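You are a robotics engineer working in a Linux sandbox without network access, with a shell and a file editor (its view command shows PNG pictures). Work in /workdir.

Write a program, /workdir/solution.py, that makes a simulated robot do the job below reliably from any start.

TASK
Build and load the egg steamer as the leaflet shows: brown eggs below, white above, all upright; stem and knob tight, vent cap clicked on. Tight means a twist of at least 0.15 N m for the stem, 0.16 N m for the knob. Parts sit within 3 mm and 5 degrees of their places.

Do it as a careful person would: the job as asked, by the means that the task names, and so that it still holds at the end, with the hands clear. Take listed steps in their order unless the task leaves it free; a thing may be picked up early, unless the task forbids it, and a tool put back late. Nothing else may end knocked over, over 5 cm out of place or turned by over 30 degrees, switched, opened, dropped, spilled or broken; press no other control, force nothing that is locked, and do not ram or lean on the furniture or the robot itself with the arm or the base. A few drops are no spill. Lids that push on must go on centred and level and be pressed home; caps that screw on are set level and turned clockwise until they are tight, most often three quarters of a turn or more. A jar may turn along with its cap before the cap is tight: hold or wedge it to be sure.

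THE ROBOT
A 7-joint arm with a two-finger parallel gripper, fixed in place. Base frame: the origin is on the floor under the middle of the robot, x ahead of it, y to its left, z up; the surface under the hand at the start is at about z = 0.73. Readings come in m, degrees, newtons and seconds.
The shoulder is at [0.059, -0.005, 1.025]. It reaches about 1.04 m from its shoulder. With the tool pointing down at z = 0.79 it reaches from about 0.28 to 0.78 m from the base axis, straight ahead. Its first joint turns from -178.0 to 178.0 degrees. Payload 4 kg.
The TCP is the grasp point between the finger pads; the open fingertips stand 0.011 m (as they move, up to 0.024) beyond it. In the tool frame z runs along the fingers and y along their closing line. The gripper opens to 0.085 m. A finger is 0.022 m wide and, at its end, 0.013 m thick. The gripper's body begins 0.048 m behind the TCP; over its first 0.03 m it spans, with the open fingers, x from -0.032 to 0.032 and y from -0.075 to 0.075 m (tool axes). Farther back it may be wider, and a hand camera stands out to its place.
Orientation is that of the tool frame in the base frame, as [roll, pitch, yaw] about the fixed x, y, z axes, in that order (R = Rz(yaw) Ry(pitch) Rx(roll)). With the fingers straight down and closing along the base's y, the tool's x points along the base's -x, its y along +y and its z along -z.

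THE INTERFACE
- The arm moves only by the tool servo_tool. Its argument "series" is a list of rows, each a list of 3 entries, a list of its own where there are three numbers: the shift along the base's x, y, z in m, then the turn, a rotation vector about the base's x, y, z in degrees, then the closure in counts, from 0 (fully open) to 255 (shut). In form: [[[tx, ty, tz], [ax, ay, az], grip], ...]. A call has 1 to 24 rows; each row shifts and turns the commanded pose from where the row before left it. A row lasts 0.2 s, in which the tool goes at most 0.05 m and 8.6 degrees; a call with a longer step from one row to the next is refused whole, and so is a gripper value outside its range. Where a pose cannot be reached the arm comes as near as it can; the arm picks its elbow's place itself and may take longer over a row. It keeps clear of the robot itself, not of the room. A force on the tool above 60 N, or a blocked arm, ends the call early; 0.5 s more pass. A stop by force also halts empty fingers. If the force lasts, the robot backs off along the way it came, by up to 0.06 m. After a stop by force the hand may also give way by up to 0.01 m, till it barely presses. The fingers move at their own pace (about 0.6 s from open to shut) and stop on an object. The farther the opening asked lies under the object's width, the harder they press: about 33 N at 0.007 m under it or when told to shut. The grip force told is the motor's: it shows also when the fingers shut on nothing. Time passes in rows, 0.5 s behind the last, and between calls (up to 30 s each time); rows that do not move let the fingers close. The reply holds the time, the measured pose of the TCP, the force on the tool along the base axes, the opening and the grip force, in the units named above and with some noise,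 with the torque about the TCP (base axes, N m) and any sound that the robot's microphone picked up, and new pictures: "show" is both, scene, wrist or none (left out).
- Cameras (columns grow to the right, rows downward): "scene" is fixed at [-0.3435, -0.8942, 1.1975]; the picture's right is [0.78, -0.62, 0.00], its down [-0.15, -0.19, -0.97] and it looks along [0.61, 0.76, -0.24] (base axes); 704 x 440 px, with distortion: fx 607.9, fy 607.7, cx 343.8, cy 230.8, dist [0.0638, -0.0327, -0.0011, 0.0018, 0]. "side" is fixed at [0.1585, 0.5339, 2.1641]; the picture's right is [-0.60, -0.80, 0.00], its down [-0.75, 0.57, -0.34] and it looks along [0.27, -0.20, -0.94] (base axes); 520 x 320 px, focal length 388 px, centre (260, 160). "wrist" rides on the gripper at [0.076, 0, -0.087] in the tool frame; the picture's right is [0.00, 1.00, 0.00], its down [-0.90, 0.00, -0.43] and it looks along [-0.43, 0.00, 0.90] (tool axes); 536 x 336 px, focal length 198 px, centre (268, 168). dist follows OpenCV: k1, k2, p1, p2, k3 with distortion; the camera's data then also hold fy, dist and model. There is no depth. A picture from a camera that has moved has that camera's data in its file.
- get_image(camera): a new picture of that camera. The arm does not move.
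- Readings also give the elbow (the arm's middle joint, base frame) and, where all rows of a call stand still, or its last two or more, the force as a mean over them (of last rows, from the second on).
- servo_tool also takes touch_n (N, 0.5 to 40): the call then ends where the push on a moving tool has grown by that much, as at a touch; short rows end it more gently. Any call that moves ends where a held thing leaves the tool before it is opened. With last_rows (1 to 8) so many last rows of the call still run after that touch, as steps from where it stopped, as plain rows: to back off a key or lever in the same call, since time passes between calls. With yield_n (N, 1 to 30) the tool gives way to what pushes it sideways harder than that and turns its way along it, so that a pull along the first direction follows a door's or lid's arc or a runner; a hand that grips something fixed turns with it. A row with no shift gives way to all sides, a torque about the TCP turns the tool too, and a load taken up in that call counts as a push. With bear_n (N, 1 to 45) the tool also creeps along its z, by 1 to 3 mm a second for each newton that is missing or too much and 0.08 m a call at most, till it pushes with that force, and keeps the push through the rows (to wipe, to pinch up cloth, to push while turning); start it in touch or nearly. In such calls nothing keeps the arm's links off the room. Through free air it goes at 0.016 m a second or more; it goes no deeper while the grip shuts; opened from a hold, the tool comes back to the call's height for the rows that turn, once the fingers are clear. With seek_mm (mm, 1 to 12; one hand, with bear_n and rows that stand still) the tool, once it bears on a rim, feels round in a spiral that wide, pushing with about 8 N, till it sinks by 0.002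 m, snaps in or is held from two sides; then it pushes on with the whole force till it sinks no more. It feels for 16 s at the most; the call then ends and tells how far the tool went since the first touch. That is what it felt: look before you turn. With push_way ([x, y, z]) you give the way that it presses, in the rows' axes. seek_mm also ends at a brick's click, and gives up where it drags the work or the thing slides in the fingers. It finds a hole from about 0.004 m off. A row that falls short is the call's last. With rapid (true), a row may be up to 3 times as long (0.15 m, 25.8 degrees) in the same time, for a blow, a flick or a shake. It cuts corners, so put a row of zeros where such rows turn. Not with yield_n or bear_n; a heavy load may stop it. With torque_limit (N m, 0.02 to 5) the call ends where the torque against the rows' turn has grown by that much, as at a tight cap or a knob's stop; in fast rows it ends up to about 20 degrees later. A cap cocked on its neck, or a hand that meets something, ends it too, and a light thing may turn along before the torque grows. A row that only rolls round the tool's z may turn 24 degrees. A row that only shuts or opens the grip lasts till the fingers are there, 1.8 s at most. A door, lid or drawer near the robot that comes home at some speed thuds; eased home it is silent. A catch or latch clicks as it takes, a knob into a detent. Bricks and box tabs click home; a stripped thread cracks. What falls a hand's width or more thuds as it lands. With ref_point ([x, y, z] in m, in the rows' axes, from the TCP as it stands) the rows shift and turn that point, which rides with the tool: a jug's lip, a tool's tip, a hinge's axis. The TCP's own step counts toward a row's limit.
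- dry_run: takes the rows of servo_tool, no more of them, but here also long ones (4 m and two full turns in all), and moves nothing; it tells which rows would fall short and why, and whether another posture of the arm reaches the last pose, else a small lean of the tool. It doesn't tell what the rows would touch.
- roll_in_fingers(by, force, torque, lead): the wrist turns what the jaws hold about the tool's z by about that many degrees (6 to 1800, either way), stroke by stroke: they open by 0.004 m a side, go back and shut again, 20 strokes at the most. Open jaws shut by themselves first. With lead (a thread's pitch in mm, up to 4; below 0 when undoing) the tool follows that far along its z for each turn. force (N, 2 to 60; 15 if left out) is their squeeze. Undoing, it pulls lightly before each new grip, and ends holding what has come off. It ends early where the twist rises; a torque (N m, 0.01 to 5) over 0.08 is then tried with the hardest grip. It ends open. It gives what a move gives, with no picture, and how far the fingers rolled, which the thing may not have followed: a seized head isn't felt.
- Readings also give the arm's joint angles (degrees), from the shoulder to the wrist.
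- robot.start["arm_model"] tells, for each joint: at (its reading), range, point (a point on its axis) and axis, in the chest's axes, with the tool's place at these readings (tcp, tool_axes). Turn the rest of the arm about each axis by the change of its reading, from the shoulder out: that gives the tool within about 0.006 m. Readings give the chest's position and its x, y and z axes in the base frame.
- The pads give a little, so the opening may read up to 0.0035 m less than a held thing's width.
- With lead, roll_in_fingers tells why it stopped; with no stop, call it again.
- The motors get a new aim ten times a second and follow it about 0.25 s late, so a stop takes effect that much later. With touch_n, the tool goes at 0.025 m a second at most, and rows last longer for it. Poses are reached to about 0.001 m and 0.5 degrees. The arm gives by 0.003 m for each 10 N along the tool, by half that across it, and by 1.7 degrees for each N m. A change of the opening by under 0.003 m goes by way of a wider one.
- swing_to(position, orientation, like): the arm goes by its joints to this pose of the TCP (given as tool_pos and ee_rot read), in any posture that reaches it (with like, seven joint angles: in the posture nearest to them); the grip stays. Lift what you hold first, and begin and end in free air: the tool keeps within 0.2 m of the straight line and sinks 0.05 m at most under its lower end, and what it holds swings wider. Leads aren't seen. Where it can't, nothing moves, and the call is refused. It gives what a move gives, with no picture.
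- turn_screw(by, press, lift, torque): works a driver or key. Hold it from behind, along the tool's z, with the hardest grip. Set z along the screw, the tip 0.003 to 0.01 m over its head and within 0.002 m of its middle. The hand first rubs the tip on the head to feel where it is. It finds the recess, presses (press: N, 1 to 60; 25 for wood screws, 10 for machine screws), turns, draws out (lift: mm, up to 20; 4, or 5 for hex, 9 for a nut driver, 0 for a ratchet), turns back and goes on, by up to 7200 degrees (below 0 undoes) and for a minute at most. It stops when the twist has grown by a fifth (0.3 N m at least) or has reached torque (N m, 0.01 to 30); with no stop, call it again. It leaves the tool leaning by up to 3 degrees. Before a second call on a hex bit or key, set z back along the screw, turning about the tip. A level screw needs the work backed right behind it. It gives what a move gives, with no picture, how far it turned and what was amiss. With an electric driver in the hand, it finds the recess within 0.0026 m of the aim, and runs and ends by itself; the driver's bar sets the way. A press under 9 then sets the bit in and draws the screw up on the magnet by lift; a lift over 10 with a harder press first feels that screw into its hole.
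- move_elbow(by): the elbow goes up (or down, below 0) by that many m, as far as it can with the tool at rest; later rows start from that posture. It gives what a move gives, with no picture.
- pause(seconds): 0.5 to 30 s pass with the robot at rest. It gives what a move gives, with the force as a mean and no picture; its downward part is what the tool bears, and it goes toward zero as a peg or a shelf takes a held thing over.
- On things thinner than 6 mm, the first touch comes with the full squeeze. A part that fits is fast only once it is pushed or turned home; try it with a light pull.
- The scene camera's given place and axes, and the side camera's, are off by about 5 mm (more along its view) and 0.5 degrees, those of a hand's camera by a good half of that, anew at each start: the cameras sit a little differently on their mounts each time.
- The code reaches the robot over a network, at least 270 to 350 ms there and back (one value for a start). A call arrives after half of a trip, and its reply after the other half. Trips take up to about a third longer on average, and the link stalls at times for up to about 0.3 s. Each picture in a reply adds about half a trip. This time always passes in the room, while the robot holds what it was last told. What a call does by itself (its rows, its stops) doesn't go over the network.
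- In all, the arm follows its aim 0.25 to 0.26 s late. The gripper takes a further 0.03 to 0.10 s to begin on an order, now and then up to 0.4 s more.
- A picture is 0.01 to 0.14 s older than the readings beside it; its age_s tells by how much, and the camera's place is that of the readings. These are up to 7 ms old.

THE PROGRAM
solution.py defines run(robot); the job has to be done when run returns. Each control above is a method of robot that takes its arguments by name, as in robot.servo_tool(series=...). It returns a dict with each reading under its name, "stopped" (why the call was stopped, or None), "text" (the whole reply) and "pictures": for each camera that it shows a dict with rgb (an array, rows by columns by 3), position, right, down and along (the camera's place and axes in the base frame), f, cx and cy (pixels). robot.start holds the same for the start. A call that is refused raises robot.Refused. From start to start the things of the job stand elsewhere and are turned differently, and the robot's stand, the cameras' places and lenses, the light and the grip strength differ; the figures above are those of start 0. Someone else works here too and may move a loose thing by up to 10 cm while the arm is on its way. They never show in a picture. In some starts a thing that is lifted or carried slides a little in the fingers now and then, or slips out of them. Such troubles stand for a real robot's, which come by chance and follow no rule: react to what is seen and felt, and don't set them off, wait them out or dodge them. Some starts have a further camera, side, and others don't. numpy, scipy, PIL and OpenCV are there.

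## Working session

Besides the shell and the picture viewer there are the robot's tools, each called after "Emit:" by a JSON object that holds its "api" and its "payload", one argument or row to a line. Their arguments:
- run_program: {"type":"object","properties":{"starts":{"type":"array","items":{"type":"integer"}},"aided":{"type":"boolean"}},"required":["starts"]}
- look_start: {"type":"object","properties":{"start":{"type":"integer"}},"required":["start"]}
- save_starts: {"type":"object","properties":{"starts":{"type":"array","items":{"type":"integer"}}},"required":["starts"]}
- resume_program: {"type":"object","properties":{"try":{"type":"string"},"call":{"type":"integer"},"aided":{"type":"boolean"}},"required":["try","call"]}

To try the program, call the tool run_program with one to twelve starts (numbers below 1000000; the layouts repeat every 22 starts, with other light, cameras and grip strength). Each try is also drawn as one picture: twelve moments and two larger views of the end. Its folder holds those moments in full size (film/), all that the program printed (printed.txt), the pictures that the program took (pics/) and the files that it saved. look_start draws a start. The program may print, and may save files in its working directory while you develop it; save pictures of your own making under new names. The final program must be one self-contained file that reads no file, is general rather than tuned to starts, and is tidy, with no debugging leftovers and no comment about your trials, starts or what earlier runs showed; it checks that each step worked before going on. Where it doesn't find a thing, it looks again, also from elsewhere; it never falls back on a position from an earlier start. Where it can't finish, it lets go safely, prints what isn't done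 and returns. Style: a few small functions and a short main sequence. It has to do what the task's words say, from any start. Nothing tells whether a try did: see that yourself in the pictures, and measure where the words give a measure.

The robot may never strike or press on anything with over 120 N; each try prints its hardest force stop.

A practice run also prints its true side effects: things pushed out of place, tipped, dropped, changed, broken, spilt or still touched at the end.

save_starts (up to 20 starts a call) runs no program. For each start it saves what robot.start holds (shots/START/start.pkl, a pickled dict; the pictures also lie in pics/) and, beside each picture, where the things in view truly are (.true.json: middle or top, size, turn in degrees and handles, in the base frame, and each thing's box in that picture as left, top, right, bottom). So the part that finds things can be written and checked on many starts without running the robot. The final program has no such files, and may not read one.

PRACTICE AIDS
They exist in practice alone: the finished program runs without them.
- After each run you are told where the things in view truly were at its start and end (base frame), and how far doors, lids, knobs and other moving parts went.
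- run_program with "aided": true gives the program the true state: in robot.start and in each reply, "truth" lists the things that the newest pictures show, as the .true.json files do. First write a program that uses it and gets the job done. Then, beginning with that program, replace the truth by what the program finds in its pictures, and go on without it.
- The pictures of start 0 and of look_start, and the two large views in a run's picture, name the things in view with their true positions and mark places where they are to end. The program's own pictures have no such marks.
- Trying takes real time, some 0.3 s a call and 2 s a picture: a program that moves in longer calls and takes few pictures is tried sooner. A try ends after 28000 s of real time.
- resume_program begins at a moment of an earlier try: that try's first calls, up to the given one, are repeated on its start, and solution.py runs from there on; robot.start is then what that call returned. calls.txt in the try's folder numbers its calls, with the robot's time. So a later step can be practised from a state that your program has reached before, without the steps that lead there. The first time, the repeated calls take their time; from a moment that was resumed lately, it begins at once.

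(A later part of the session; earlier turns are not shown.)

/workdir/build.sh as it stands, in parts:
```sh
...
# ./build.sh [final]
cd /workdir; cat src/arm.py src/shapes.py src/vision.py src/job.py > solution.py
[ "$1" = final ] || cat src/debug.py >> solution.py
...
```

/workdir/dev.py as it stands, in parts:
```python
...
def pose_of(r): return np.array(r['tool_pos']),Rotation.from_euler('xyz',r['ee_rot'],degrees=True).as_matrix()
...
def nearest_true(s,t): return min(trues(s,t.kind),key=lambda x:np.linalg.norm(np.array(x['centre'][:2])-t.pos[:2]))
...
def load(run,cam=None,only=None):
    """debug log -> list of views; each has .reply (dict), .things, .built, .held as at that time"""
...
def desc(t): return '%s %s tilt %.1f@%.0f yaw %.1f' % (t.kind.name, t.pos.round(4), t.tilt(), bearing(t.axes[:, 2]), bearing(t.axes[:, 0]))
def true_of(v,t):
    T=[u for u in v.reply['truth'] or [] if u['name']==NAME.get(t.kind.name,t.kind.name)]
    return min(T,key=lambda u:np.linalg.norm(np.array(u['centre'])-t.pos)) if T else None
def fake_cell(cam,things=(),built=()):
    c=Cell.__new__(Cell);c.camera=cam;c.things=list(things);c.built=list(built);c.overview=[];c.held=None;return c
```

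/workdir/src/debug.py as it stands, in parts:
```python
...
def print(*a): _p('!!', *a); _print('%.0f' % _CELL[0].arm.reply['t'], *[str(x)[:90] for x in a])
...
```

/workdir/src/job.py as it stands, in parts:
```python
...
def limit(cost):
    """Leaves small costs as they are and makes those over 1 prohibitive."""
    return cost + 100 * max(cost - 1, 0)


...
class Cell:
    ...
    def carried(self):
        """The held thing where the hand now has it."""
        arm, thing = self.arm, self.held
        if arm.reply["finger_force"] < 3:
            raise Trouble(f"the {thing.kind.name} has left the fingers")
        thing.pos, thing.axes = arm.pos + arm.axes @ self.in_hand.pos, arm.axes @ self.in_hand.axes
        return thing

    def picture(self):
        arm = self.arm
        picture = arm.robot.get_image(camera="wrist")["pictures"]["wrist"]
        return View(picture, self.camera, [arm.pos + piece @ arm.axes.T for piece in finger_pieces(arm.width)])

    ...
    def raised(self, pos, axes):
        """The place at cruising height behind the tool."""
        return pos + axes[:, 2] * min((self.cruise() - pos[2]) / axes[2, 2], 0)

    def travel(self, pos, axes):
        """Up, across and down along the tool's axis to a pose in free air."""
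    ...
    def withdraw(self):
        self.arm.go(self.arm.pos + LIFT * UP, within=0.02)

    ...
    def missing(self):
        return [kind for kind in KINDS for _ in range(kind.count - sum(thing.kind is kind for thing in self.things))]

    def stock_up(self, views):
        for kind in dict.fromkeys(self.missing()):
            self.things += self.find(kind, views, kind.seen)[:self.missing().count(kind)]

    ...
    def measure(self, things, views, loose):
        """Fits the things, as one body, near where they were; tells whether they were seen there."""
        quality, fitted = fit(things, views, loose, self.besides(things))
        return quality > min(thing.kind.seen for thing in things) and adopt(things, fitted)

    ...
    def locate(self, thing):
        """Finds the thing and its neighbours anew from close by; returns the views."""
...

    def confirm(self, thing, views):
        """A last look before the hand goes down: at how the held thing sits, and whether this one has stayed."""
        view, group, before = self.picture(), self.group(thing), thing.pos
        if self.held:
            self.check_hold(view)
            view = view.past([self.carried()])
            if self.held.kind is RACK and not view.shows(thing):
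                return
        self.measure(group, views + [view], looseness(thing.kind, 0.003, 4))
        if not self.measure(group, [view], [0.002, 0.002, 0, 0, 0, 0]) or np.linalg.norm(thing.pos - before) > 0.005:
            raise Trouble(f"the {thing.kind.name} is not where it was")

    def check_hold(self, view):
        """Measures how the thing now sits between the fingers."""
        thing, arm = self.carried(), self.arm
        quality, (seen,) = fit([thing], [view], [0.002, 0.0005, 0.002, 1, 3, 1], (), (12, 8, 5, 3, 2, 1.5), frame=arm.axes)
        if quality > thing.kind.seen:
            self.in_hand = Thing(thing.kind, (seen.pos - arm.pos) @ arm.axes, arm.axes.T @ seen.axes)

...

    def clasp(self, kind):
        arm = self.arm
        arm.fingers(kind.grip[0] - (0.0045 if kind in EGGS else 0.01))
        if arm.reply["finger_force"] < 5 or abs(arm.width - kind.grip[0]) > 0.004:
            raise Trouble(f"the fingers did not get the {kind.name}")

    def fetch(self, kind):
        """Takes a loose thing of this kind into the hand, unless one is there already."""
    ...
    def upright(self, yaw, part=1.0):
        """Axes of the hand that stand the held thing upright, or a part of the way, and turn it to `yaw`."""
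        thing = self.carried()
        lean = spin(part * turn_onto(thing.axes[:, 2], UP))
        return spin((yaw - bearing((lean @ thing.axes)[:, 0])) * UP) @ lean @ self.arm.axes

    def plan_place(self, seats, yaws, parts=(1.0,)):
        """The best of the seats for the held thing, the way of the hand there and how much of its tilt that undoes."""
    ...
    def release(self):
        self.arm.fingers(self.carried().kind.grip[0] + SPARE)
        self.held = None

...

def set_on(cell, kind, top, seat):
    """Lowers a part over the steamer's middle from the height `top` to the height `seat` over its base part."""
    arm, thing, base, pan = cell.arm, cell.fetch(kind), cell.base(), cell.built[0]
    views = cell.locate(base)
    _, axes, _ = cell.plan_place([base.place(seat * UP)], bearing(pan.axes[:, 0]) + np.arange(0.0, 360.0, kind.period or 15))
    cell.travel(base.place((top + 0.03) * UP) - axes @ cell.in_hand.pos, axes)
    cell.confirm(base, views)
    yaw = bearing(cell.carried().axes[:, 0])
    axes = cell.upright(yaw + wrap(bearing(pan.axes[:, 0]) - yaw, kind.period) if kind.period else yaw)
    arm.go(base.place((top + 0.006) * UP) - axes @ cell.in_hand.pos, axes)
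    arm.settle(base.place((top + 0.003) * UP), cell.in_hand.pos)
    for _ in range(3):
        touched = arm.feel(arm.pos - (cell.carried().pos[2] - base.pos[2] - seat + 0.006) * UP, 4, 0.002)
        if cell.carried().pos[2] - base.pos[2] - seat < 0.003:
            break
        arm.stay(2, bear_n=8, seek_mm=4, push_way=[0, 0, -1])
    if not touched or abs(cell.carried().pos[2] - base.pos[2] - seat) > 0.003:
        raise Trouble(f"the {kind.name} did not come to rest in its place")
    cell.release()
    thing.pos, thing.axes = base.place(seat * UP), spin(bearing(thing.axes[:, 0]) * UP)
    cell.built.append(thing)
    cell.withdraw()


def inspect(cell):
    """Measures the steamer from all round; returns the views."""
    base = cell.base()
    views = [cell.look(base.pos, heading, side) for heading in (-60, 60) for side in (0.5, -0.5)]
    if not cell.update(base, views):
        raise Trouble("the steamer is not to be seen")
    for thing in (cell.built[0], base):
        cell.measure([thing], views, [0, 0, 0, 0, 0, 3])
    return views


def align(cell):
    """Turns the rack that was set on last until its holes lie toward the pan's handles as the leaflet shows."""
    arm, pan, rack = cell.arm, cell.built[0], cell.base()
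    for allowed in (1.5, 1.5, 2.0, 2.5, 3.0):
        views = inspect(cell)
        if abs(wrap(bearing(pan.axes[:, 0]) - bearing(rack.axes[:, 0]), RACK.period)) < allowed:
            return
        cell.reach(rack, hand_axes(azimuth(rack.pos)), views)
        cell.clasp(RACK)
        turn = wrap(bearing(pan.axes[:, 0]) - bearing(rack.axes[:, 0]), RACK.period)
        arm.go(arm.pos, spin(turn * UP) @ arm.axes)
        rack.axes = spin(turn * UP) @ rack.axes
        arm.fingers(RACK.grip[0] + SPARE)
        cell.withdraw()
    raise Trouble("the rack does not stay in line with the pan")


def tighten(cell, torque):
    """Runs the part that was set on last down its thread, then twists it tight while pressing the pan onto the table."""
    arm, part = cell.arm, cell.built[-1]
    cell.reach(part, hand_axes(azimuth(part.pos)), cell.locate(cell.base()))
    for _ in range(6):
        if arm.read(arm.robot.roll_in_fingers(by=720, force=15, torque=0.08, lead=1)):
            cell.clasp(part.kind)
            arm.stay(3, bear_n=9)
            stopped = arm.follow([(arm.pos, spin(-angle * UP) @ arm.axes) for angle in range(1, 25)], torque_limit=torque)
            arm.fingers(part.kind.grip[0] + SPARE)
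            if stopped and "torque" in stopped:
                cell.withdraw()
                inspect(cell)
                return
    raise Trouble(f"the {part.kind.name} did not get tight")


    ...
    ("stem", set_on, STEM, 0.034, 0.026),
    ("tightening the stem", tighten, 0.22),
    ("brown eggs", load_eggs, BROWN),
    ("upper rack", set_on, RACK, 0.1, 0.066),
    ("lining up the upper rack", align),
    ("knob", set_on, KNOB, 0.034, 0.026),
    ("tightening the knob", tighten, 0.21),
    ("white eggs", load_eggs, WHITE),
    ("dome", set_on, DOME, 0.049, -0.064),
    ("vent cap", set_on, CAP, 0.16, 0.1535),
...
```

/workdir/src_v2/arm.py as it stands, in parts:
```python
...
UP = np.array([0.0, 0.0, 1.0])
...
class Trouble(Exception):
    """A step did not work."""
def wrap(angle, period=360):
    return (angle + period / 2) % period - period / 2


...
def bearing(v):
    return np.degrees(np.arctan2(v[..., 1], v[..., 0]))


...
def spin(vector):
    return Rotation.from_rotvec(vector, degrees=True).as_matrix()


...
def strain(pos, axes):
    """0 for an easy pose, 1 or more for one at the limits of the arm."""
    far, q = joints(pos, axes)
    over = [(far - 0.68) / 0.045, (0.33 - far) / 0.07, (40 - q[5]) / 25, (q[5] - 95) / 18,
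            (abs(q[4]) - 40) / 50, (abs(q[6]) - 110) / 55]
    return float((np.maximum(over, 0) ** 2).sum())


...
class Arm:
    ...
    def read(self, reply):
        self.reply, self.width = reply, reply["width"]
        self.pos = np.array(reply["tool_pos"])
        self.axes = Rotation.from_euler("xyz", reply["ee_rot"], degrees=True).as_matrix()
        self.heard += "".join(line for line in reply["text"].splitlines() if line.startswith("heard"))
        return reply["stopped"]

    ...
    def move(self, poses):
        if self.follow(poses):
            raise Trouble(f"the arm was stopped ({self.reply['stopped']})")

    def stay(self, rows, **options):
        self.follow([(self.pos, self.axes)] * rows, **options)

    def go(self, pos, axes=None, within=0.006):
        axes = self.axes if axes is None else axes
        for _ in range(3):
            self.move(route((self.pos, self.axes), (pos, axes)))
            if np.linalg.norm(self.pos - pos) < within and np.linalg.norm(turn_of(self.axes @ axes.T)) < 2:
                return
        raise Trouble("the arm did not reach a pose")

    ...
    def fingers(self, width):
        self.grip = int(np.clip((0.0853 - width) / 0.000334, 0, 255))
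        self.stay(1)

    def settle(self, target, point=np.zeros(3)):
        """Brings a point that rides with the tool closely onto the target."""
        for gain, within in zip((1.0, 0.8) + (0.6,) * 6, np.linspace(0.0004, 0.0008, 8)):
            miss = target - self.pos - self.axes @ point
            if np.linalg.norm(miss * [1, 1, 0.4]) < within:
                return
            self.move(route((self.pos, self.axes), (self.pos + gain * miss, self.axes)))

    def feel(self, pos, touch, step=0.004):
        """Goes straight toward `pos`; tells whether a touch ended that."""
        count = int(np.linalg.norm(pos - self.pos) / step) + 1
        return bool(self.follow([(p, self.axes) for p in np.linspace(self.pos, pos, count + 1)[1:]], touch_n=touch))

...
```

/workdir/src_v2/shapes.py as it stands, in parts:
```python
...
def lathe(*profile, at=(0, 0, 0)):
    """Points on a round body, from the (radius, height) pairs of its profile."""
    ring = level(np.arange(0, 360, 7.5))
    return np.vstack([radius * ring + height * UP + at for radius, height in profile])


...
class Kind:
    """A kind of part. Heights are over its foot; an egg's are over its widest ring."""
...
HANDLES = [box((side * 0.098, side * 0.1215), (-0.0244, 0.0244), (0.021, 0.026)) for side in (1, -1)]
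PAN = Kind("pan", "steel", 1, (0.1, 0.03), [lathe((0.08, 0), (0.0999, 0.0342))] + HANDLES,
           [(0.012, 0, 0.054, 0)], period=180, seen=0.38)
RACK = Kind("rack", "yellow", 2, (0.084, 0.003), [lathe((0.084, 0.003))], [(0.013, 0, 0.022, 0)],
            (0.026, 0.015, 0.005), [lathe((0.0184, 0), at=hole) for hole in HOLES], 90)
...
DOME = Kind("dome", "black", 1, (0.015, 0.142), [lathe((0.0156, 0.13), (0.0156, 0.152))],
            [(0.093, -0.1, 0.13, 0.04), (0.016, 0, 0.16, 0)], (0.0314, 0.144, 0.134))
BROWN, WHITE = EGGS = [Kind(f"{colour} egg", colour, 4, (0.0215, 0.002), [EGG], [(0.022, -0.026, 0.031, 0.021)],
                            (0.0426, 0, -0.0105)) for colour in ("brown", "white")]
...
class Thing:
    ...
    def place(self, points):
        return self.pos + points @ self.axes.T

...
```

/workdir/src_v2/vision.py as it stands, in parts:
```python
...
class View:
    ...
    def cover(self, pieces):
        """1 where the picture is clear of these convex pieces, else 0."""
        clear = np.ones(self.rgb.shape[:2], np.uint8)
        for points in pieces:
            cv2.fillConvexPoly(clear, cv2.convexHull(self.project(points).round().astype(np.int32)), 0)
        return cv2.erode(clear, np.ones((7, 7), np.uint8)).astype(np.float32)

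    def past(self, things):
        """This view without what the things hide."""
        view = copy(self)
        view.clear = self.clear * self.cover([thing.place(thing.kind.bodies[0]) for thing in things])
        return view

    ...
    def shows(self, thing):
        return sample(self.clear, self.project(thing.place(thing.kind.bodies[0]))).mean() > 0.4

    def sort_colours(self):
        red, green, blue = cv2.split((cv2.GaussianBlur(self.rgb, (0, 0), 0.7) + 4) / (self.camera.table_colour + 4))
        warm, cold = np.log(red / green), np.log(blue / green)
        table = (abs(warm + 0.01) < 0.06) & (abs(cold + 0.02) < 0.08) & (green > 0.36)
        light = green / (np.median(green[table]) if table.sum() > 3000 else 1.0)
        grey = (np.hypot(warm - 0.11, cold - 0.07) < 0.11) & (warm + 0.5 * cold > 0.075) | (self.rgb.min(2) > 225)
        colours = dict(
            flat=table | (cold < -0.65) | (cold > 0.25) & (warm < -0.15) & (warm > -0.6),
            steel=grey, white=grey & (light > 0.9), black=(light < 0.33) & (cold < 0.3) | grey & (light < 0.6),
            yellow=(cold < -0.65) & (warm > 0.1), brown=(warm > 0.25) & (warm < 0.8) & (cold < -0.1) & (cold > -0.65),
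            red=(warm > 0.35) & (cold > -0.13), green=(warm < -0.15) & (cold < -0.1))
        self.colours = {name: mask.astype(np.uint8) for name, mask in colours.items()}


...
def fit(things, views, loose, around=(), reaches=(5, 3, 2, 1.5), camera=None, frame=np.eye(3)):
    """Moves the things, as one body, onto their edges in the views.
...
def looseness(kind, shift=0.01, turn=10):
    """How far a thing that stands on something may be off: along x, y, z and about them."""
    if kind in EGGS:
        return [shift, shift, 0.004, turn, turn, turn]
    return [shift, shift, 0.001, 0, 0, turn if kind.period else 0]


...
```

View /workdir/v/a.png

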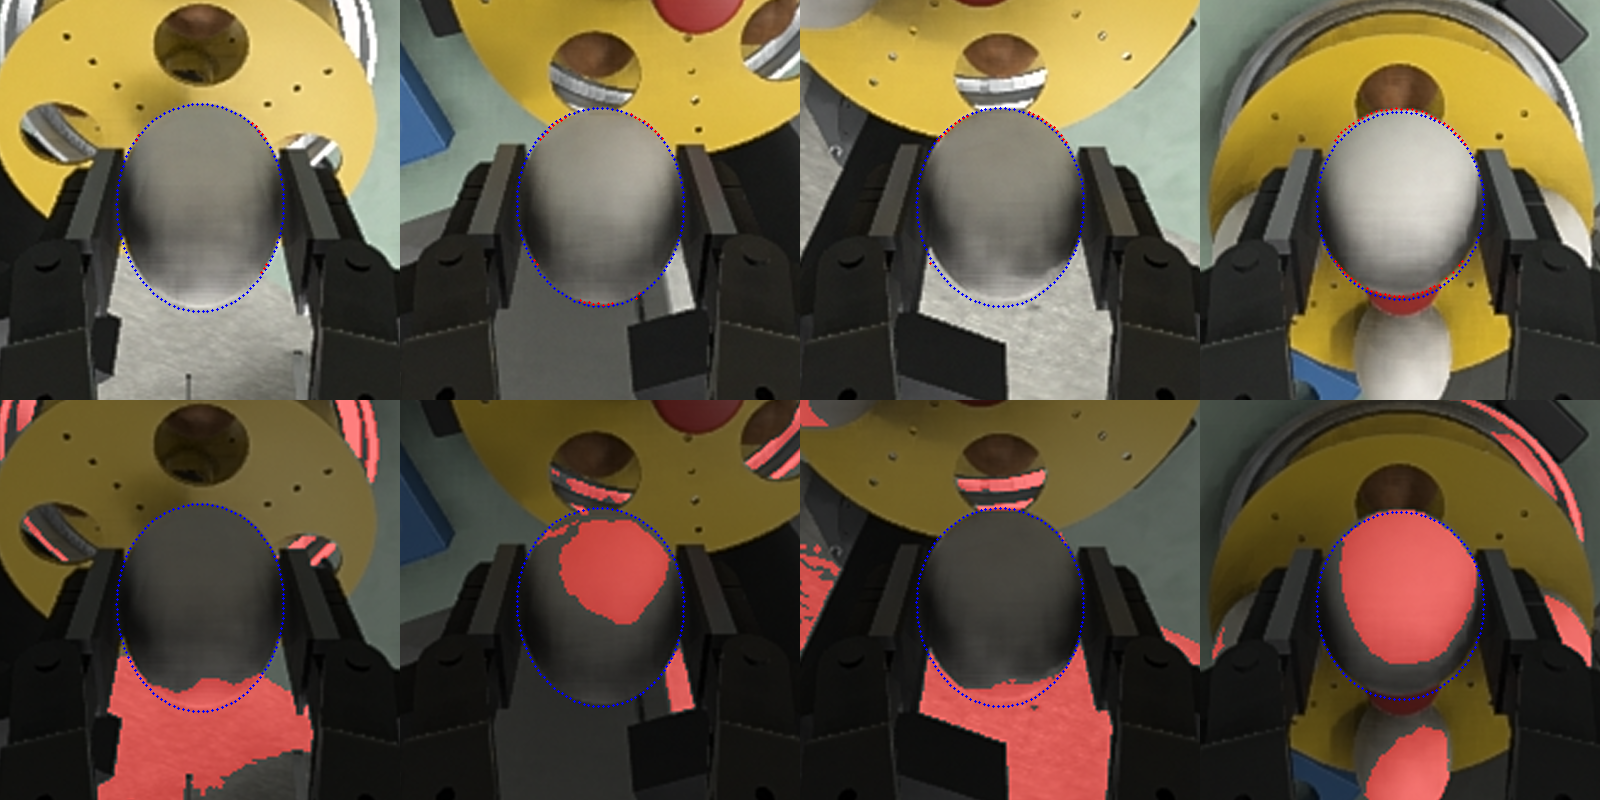

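```bash
cd /workdir && python3 - <<'EOF'
s=open('src/vision.py').read()
s=s.replace("steel=grey, white=grey & (light > 0.9), black","steel=grey, white=grey * np.where(light > 0.9, 1.0, 0.5), black")
s=s.replace("mask.astype(np.uint8) for name","mask.astype(np.float16) for name")
s=s.replace("self.cover([thing.place(thing.kind.bodies[0]) for thing in things])","self.cover([thing.place(GLASS if thing.kind is DOME else thing.kind.bodies[0])\n                                              for thing in things])")
open('src/vision.py','w').write(s)
s=open('src/shapes.py').read()
s=s.replace('''PAN = Kind(''','''GLASS = lathe((0.093, 0), (0.093, 0.09), (0.06, 0.125), (0.0156, 0.152))
PAN = Kind(''')
open('src/shapes.py','w').write(s)
s=open('src/job.py').read()
a=s.index('    def confirm(');b=s.index('    def check_hold(')
s=s[:a]+'''    def confirm(self, thing, views):
        """A last look before the hand goes down: at how the held thing sits, and whether this one has stayed."""
        view, group, before = self.picture(), self.group(thing), thing.pos
        if self.held:
            self.check_hold(view)
            view = view.past([self.carried()])
        if not self.measure(group, [view], [0.002, 0.002, 0, 0, 0, 0]) or np.linalg.norm(thing.pos - before) > 0.004:
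            raise Trouble(f"the {thing.kind.name} is not where it was")
        self.measure(group, views + [view], looseness(thing.kind, 0.003, 4))

'''+s[b:]
s=s.replace("        if quality > thing.kind.seen:\n            self.in_hand","        if quality > 0.4:\n            self.in_hand")
s=s.replace('''    def clasp(self, kind):
        arm = self.arm
        arm.fingers(kind.grip[0] - (0.0045 if kind in EGGS else 0.01))''','''    def clasp(self, kind, squeeze=0.008):
        arm = self.arm
        arm.fingers(kind.grip[0] - (0.0045 if kind in EGGS else squeeze))''')
a=s.index('def set_on(');b=s.index('def inspect(')
s=s[:a]+'''def set_on(cell, kind, top, seat):
    """Lowers a part over the steamer's middle from the height `top` to the height `seat` over its base part."""
    arm, base, pan = cell.arm, cell.base(), cell.built[0]
    views = cell.locate(base)
    thing = cell.fetch(kind)
    _, axes, _ = cell.plan_place([base.place(seat * UP)], bearing(pan.axes[:, 0]) + np.arange(0.0, 360.0, kind.period or 15))
    spot = base.place((top + 0.03) * UP) - axes @ cell.in_hand.pos
    if kind in (RACK, DOME):
        spot = cell.raised(spot, axes)
        beside = [spot + side * (spot[2] + 0.09 - base.pos[2]) * axes[:, 1] for side in (0.7, -0.7)]
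        spot = min(beside, key=lambda pos: limit(strain(pos, axes)) + np.linalg.norm(pos - arm.pos))
    cell.travel(spot, axes)
    cell.confirm(base, views)
    yaw = bearing(cell.carried().axes[:, 0])
    axes = cell.upright(yaw + wrap(bearing(pan.axes[:, 0]) - yaw, kind.period) if kind.period else yaw)
    if kind in (RACK, DOME):
        arm.go(np.append((base.pos - axes @ cell.in_hand.pos)[:2], spot[2]), axes)
    arm.go(base.place((top + 0.006) * UP) - axes @ cell.in_hand.pos, axes)
    arm.settle(base.place((top + 0.003) * UP), cell.in_hand.pos)
    lower(cell, base.pos[2] + seat)
    cell.release()
    thing.pos, thing.axes = base.place(seat * UP), spin(bearing(thing.axes[:, 0]) * UP)
    cell.built.append(thing)
    cell.withdraw()


def lower(cell, height):
    """Lowers the held part until it rests at this height; where it catches, pushes lightly and then feels round."""
    arm = cell.arm
    for search_options in ({}, {}, dict(seek_mm=3, push_way=[0, 0, -1]), {}):
        touched = arm.feel(arm.pos - (cell.carried().pos[2] - height + 0.006) * UP, 4, 0.002)
        if touched and abs(cell.carried().pos[2] - height) < 0.003:
            return
        arm.stay(3, bear_n=8, **search_options)
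        arm.move([(arm.pos + 0.003 * UP, arm.axes)])
    raise Trouble(f"the {cell.held.kind.name} did not come to rest in its place")


'''+s[b:]
s=s.replace('''def align(cell):
    """Turns the rack that was set on last until its holes lie toward the pan's handles as the leaflet shows."""
    arm, pan, rack = cell.arm, cell.built[0], cell.base()
    for allowed in (1.5, 1.5, 2.0, 2.5, 3.0):
        views = inspect(cell)
        if abs(wrap(bearing(pan.axes[:, 0]) - bearing(rack.axes[:, 0]), RACK.period)) < allowed:
            return
''','''def align(cell):
    """Turns the rack that was set on last until its holes lie toward the pan's handles as the leaflet shows."""
    arm, pan, rack = cell.arm, cell.built[0], cell.base()
    for allowed in (1.3, 1.3, 1.6, 2.0, 2.5):
        views = inspect(cell)
        turn = wrap(bearing(pan.axes[:, 0]) + DRAG - bearing(rack.axes[:, 0]), RACK.period)
        if abs(turn) < allowed:
            return
''').replace('''        turn = wrap(bearing(pan.axes[:, 0]) - bearing(rack.axes[:, 0]), RACK.period)
''','')
s=s.replace("wrap(bearing(pan.axes[:, 0]) - yaw, kind.period)","wrap(bearing(pan.axes[:, 0]) + DRAG - yaw, kind.period)")
s=s.replace('''def set_on(''','''DRAG = 1.3   # degrees by which tightening turns a rack along


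def set_on(''')
s=s.replace('''    for _ in range(6):
        if arm.read(arm.robot.roll_in_fingers(by=720, force=15, torque=0.08, lead=1)):
            cell.clasp(part.kind)''','''    for _ in range(5):
        if arm.read(arm.robot.roll_in_fingers(by=1800, force=15, torque=0.08, lead=1.25)):
            cell.clasp(part.kind, 0.012)''')
s=s.replace('''                cell.withdraw()
                inspect(cell)
                return
''','''                part.pos = cell.base().place(0.022 * UP)
                cell.withdraw()
                inspect(cell)
                return
            torque = max(torque - 0.02, 0.19)
''')
s=s.replace("tighten, 0.22)","tighten, 0.24)").replace("RACK, 0.1, 0.066)","RACK, 0.1, 0.067)").replace("KNOB, 0.034, 0.026)","KNOB, 0.033, 0.029)").replace("DOME, 0.049, -0.064)","DOME, 0.049, -0.065)")
open('src/job.py','w').write(s)
EOF
cat > t15.py <<'EOF'
from dev import *
import pickle
L=pickle.load(open('runs/021_start22/log.pkl','rb'));ii=[i for i,r in enumerate(L) if r['tag']=='seat_egg'][4:];del L
V=load('021',only=ii+[102,103,104,105])
for i in ii:
    v=V[i];q,(u,)=fit([v.held],[v],[.002,.0005,.002,1,3,1],(),(12,8,5,3,2,1.5),frame=pose_of(v.reply['pose'])[1]);T=true_of(v,u);print(round(q,2),desc(u),T['centre'],T['tilt'])
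G=V[105].built
for e in G[-4:]:
    q,(u,)=fit([e],V[102:106],looseness(WHITE,.003),G);print(round(q,2),desc(u))
del V
V=load('018',only=range(17));cam=V[16].camera
for v in V[:16]: v.camera=cam;v.sort_colours()
c=fake_cell(cam);c.stock_up(V[:11]);print([k.name for k in c.missing()]);c.stock_up(V[11:16])
for t in c.things[-4:]: print(desc(t),nearest_true(22,t)['centre'])
EOF
python3 t15.py; ./build.sh
```

```text
0.28 white egg [0.56   0.1146 0.8923] tilt 0.2@-3 yaw -0.3 [0.56, 0.115, 0.894] 1
0.77 white egg [0.4829 0.1289 0.8928] tilt 0.8@-16 yaw -0.0 [0.482, 0.129, 0.894] 1
0.24 white egg [0.4708 0.0539 0.8918] tilt 1.8@26 yaw 75.2 [0.471, 0.054, 0.895] 1
0.93 white egg [0.5473 0.0406 0.8927] tilt 0.6@110 yaw -165.2 [0.547, 0.041, 0.895] 1
0.86 white egg [0.5602 0.1164 0.8331] tilt 2.1@-111 yaw 1.0
0.83 white egg [0.485  0.1291 0.8337] tilt 1.4@-33 yaw 2.9
0.7 white egg [0.472  0.0538 0.8336] tilt 0.8@-43 yaw 77.3
0.78 white egg [0.5474 0.0409 0.8337] tilt 0.1@-138 yaw -166.6
[]
white egg [0.5358 0.2754 0.7634] tilt 0.3@-132 yaw 0.0 [0.535, 0.275, 0.765]
white egg [0.5359 0.4012 0.7638] tilt 1.4@-139 yaw 0.4 [0.535, 0.401, 0.765]
white egg [0.4097 0.4954 0.7563] tilt 3.7@-50 yaw -0.7 [0.409, 0.496, 0.758]
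white egg [0.494  0.5214 0.7558] tilt 2.3@-138 yaw 0.2 [0.493, 0.522, 0.758]
1071 solution.py
```

```bash
cd /workdir && ls && cat build.sh && wc -l src/*.py && cat src/arm.py
```

```text
build.sh
cal0.py
dev.py
kin.py
last.py
lib0.py
lib1.py
m18.npy
meas1.py
mont.py
pics
resume.py
runs
shots
solution.py
src
src_v2
start0
t1.py
t10.py
t11.py
t12.py
t13.py
t14.py
t15.py
t2.py
t3.py
t4.py
t5.py
t6.py
t7.py
t8.py
t9.py
truth.py
v
vis0.py
#!/bin/bash
# ./build.sh [final]
cd /workdir; cat src/arm.py src/shapes.py src/vision.py src/job.py > solution.py
[ "$1" = final ] || cat src/debug.py >> solution.py
python3 -c "import solution" && wc -l solution.py
  163 src/arm.py
   42 src/collect.py
   85 src/debug.py
  507 src/job.py
  116 src/shapes.py
  200 src/vision.py
 1113 total
"""Builds and loads the egg steamer, guided by the hand camera and by touch."""
from copy import copy
from dataclasses import dataclass

import cv2
import numpy as np
from scipy.spatial.transform import Rotation

UP = np.array([0.0, 0.0, 1.0])
SHOULDER = np.array([0.06, 0.0, 1.025])
UPPER_ARM, FOREARM, HAND = 0.42, 0.314, 0.3095
CAMERA = np.array([0.076, 0.0, -0.087])


class Trouble(Exception):
    """A step did not work."""


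def wrap(angle, period=360):
    return (angle + period / 2) % period - period / 2


def unit(v):
    return v / np.maximum(np.linalg.norm(v, axis=-1, keepdims=True), 1e-12)


def level(angle):
    a = np.radians(angle)
    return np.stack([np.cos(a), np.sin(a), np.zeros_like(a)], -1)


def bearing(v):
    return np.degrees(np.arctan2(v[..., 1], v[..., 0]))


def azimuth(p):
    return bearing(p - SHOULDER)


def between(a, b):
    return np.degrees(np.arctan2(np.linalg.norm(np.cross(a, b), axis=-1), (a * b).sum(-1)))


def spin(vector):
    return Rotation.from_rotvec(vector, degrees=True).as_matrix()


def turn_of(axes):
    return Rotation.from_matrix(axes).as_rotvec(degrees=True)


def turn_onto(a, b):
    return unit(np.cross(a, b)) * between(a, b)


def hand_axes(heading, tilt=0.0, toward=None):
    """Fingers down with the camera toward `heading`, then tilted to point toward `toward`."""
    toward = heading if toward is None else toward
    return spin(tilt * level(toward - 90.0)) @ spin(heading * UP) @ np.diag([1.0, -1.0, -1.0])


# ---------------------------------------------------------------- the arm

def joints(pos, axes):
    """The wrist's distance and the joint angles of the plain elbow-up posture."""
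    wrist = pos - HAND * axes[:, 2] - SHOULDER
    far = np.linalg.norm(wrist)
    span = np.clip(far, 0.15, UPPER_ARM + FOREARM - 1e-6)
    shoulder = between(wrist, UP) - np.degrees(np.arccos((UPPER_ARM**2 + span**2 - FOREARM**2) / (2 * UPPER_ARM * span)))
    elbow = np.degrees(np.arccos((span**2 - UPPER_ARM**2 - FOREARM**2) / (2 * UPPER_ARM * FOREARM)))
    hinge = level(bearing(wrist) + 90.0)
    forearm = spin((shoulder + elbow) * hinge) @ UP
    bend = unit(np.cross(forearm, axes[:, 2]))
    roll = np.degrees(np.arctan2(np.cross(hinge, bend) @ forearm, hinge @ bend))
    twist = np.degrees(np.arctan2(bend @ axes[:, 0], -bend @ axes[:, 1]))
    return far, np.array([bearing(wrist), shoulder, 0.0, elbow, roll, between(forearm, axes[:, 2]), twist])


def strain(pos, axes):
    """0 for an easy pose, 1 or more for one at the limits of the arm."""
    far, q = joints(pos, axes)
    over = [(far - 0.68) / 0.045, (0.33 - far) / 0.07, (40 - q[5]) / 25, (q[5] - 95) / 18,
            (abs(q[4]) - 40) / 50, (abs(q[6]) - 110) / 55]
    return float((np.maximum(over, 0) ** 2).sum())


def route(start, end):
    """Poses that ease from one pose to another round the robot, never through the wrist's stop."""
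    ends = []
    for pos, axes in (start, end):
        own = spin(-azimuth(pos) * UP) @ axes
        lean = turn_onto(-UP, own[:, 2])
        ends.append([np.hypot(*(pos - SHOULDER)[:2]), azimuth(pos), pos[2], bearing(spin(-lean) @ own[:, 0]), *lean])
    a, b = np.array(ends)
    length = np.linalg.norm((b - a)[:3] * [1, np.radians(max(a[0], b[0])), 1])
    turn = abs(b[1] - a[1] + b[3] - a[3]) + np.linalg.norm((b - a)[4:]) + abs(b[1] - a[1]) * 0.6
    count = int(max(length / 0.03, turn / 5.3)) + 1
    share = np.linspace(0, 1, count + 1)[1:, None]
    return [(c[0] * level(c[1]) + [*SHOULDER[:2], c[2]], spin(c[1] * UP) @ spin(c[4:]) @ hand_axes(c[3]))
            for c in a + (b - a) * share**2 * (3 - 2 * share)]


class Arm:
    def __init__(self, robot):
        self.robot, self.grip, self.heard = robot, 0, ""
        self.read(robot.start)

    def read(self, reply):
        self.reply, self.width = reply, reply["width"]
        self.pos = np.array(reply["tool_pos"])
        self.axes = Rotation.from_euler("xyz", reply["ee_rot"], degrees=True).as_matrix()
        self.heard += "".join(line for line in reply["text"].splitlines() if line.startswith("heard"))
        return reply["stopped"]

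    def follow(self, poses, **options):
        """Runs through the poses; returns why the arm stopped early, if it did."""
        steps = [[(p - q).tolist(), turn_of(a @ b.T).tolist(), self.grip]
                 for (p, a), (q, b) in zip(poses, [(self.pos, self.axes)] + poses)]
        for first in range(0, len(steps), 24):
            stopped = self.read(self.robot.servo_tool(series=steps[first:first + 24], **options))
            if stopped:
                return stopped

    def move(self, poses):
        if self.follow(poses):
            raise Trouble(f"the arm was stopped ({self.reply['stopped']})")

    def stay(self, rows, **options):
        self.follow([(self.pos, self.axes)] * rows, **options)

    def go(self, pos, axes=None, within=0.006):
        axes = self.axes if axes is None else axes
        for _ in range(3):
            self.move(route((self.pos, self.axes), (pos, axes)))
            if np.linalg.norm(self.pos - pos) < within and np.linalg.norm(turn_of(self.axes @ axes.T)) < 2:
                return
        raise Trouble("the arm did not reach a pose")

    def swing(self, pos, axes):
        self.read(self.robot.swing_to(position=pos.tolist(), like=joints(pos, axes)[1].tolist(),
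                                      orientation=Rotation.from_matrix(axes).as_euler("xyz", degrees=True).tolist()))

    def fingers(self, width):
        self.grip = int(np.clip((0.0853 - width) / 0.000334, 0, 255))
        self.stay(1)

    def settle(self, target, point=np.zeros(3)):
        """Brings a point that rides with the tool closely onto the target."""
        for gain, within in zip((1.0, 0.8) + (0.6,) * 6, np.linspace(0.0004, 0.0008, 8)):
            miss = target - self.pos - self.axes @ point
            if np.linalg.norm(miss * [1, 1, 0.4]) < within:
                return
            self.move(route((self.pos, self.axes), (self.pos + gain * miss, self.axes)))

    def feel(self, pos, touch, step=0.004):
        """Goes straight toward `pos`; tells whether a touch ended that."""
        count = int(np.linalg.norm(pos - self.pos) / step) + 1
        return bool(self.follow([(p, self.axes) for p in np.linspace(self.pos, pos, count + 1)[1:]], touch_n=touch))

    def force(self):
        """The mean upward force on the tool at rest."""
        self.stay(8)
        return self.reply["mean force"][2]
```

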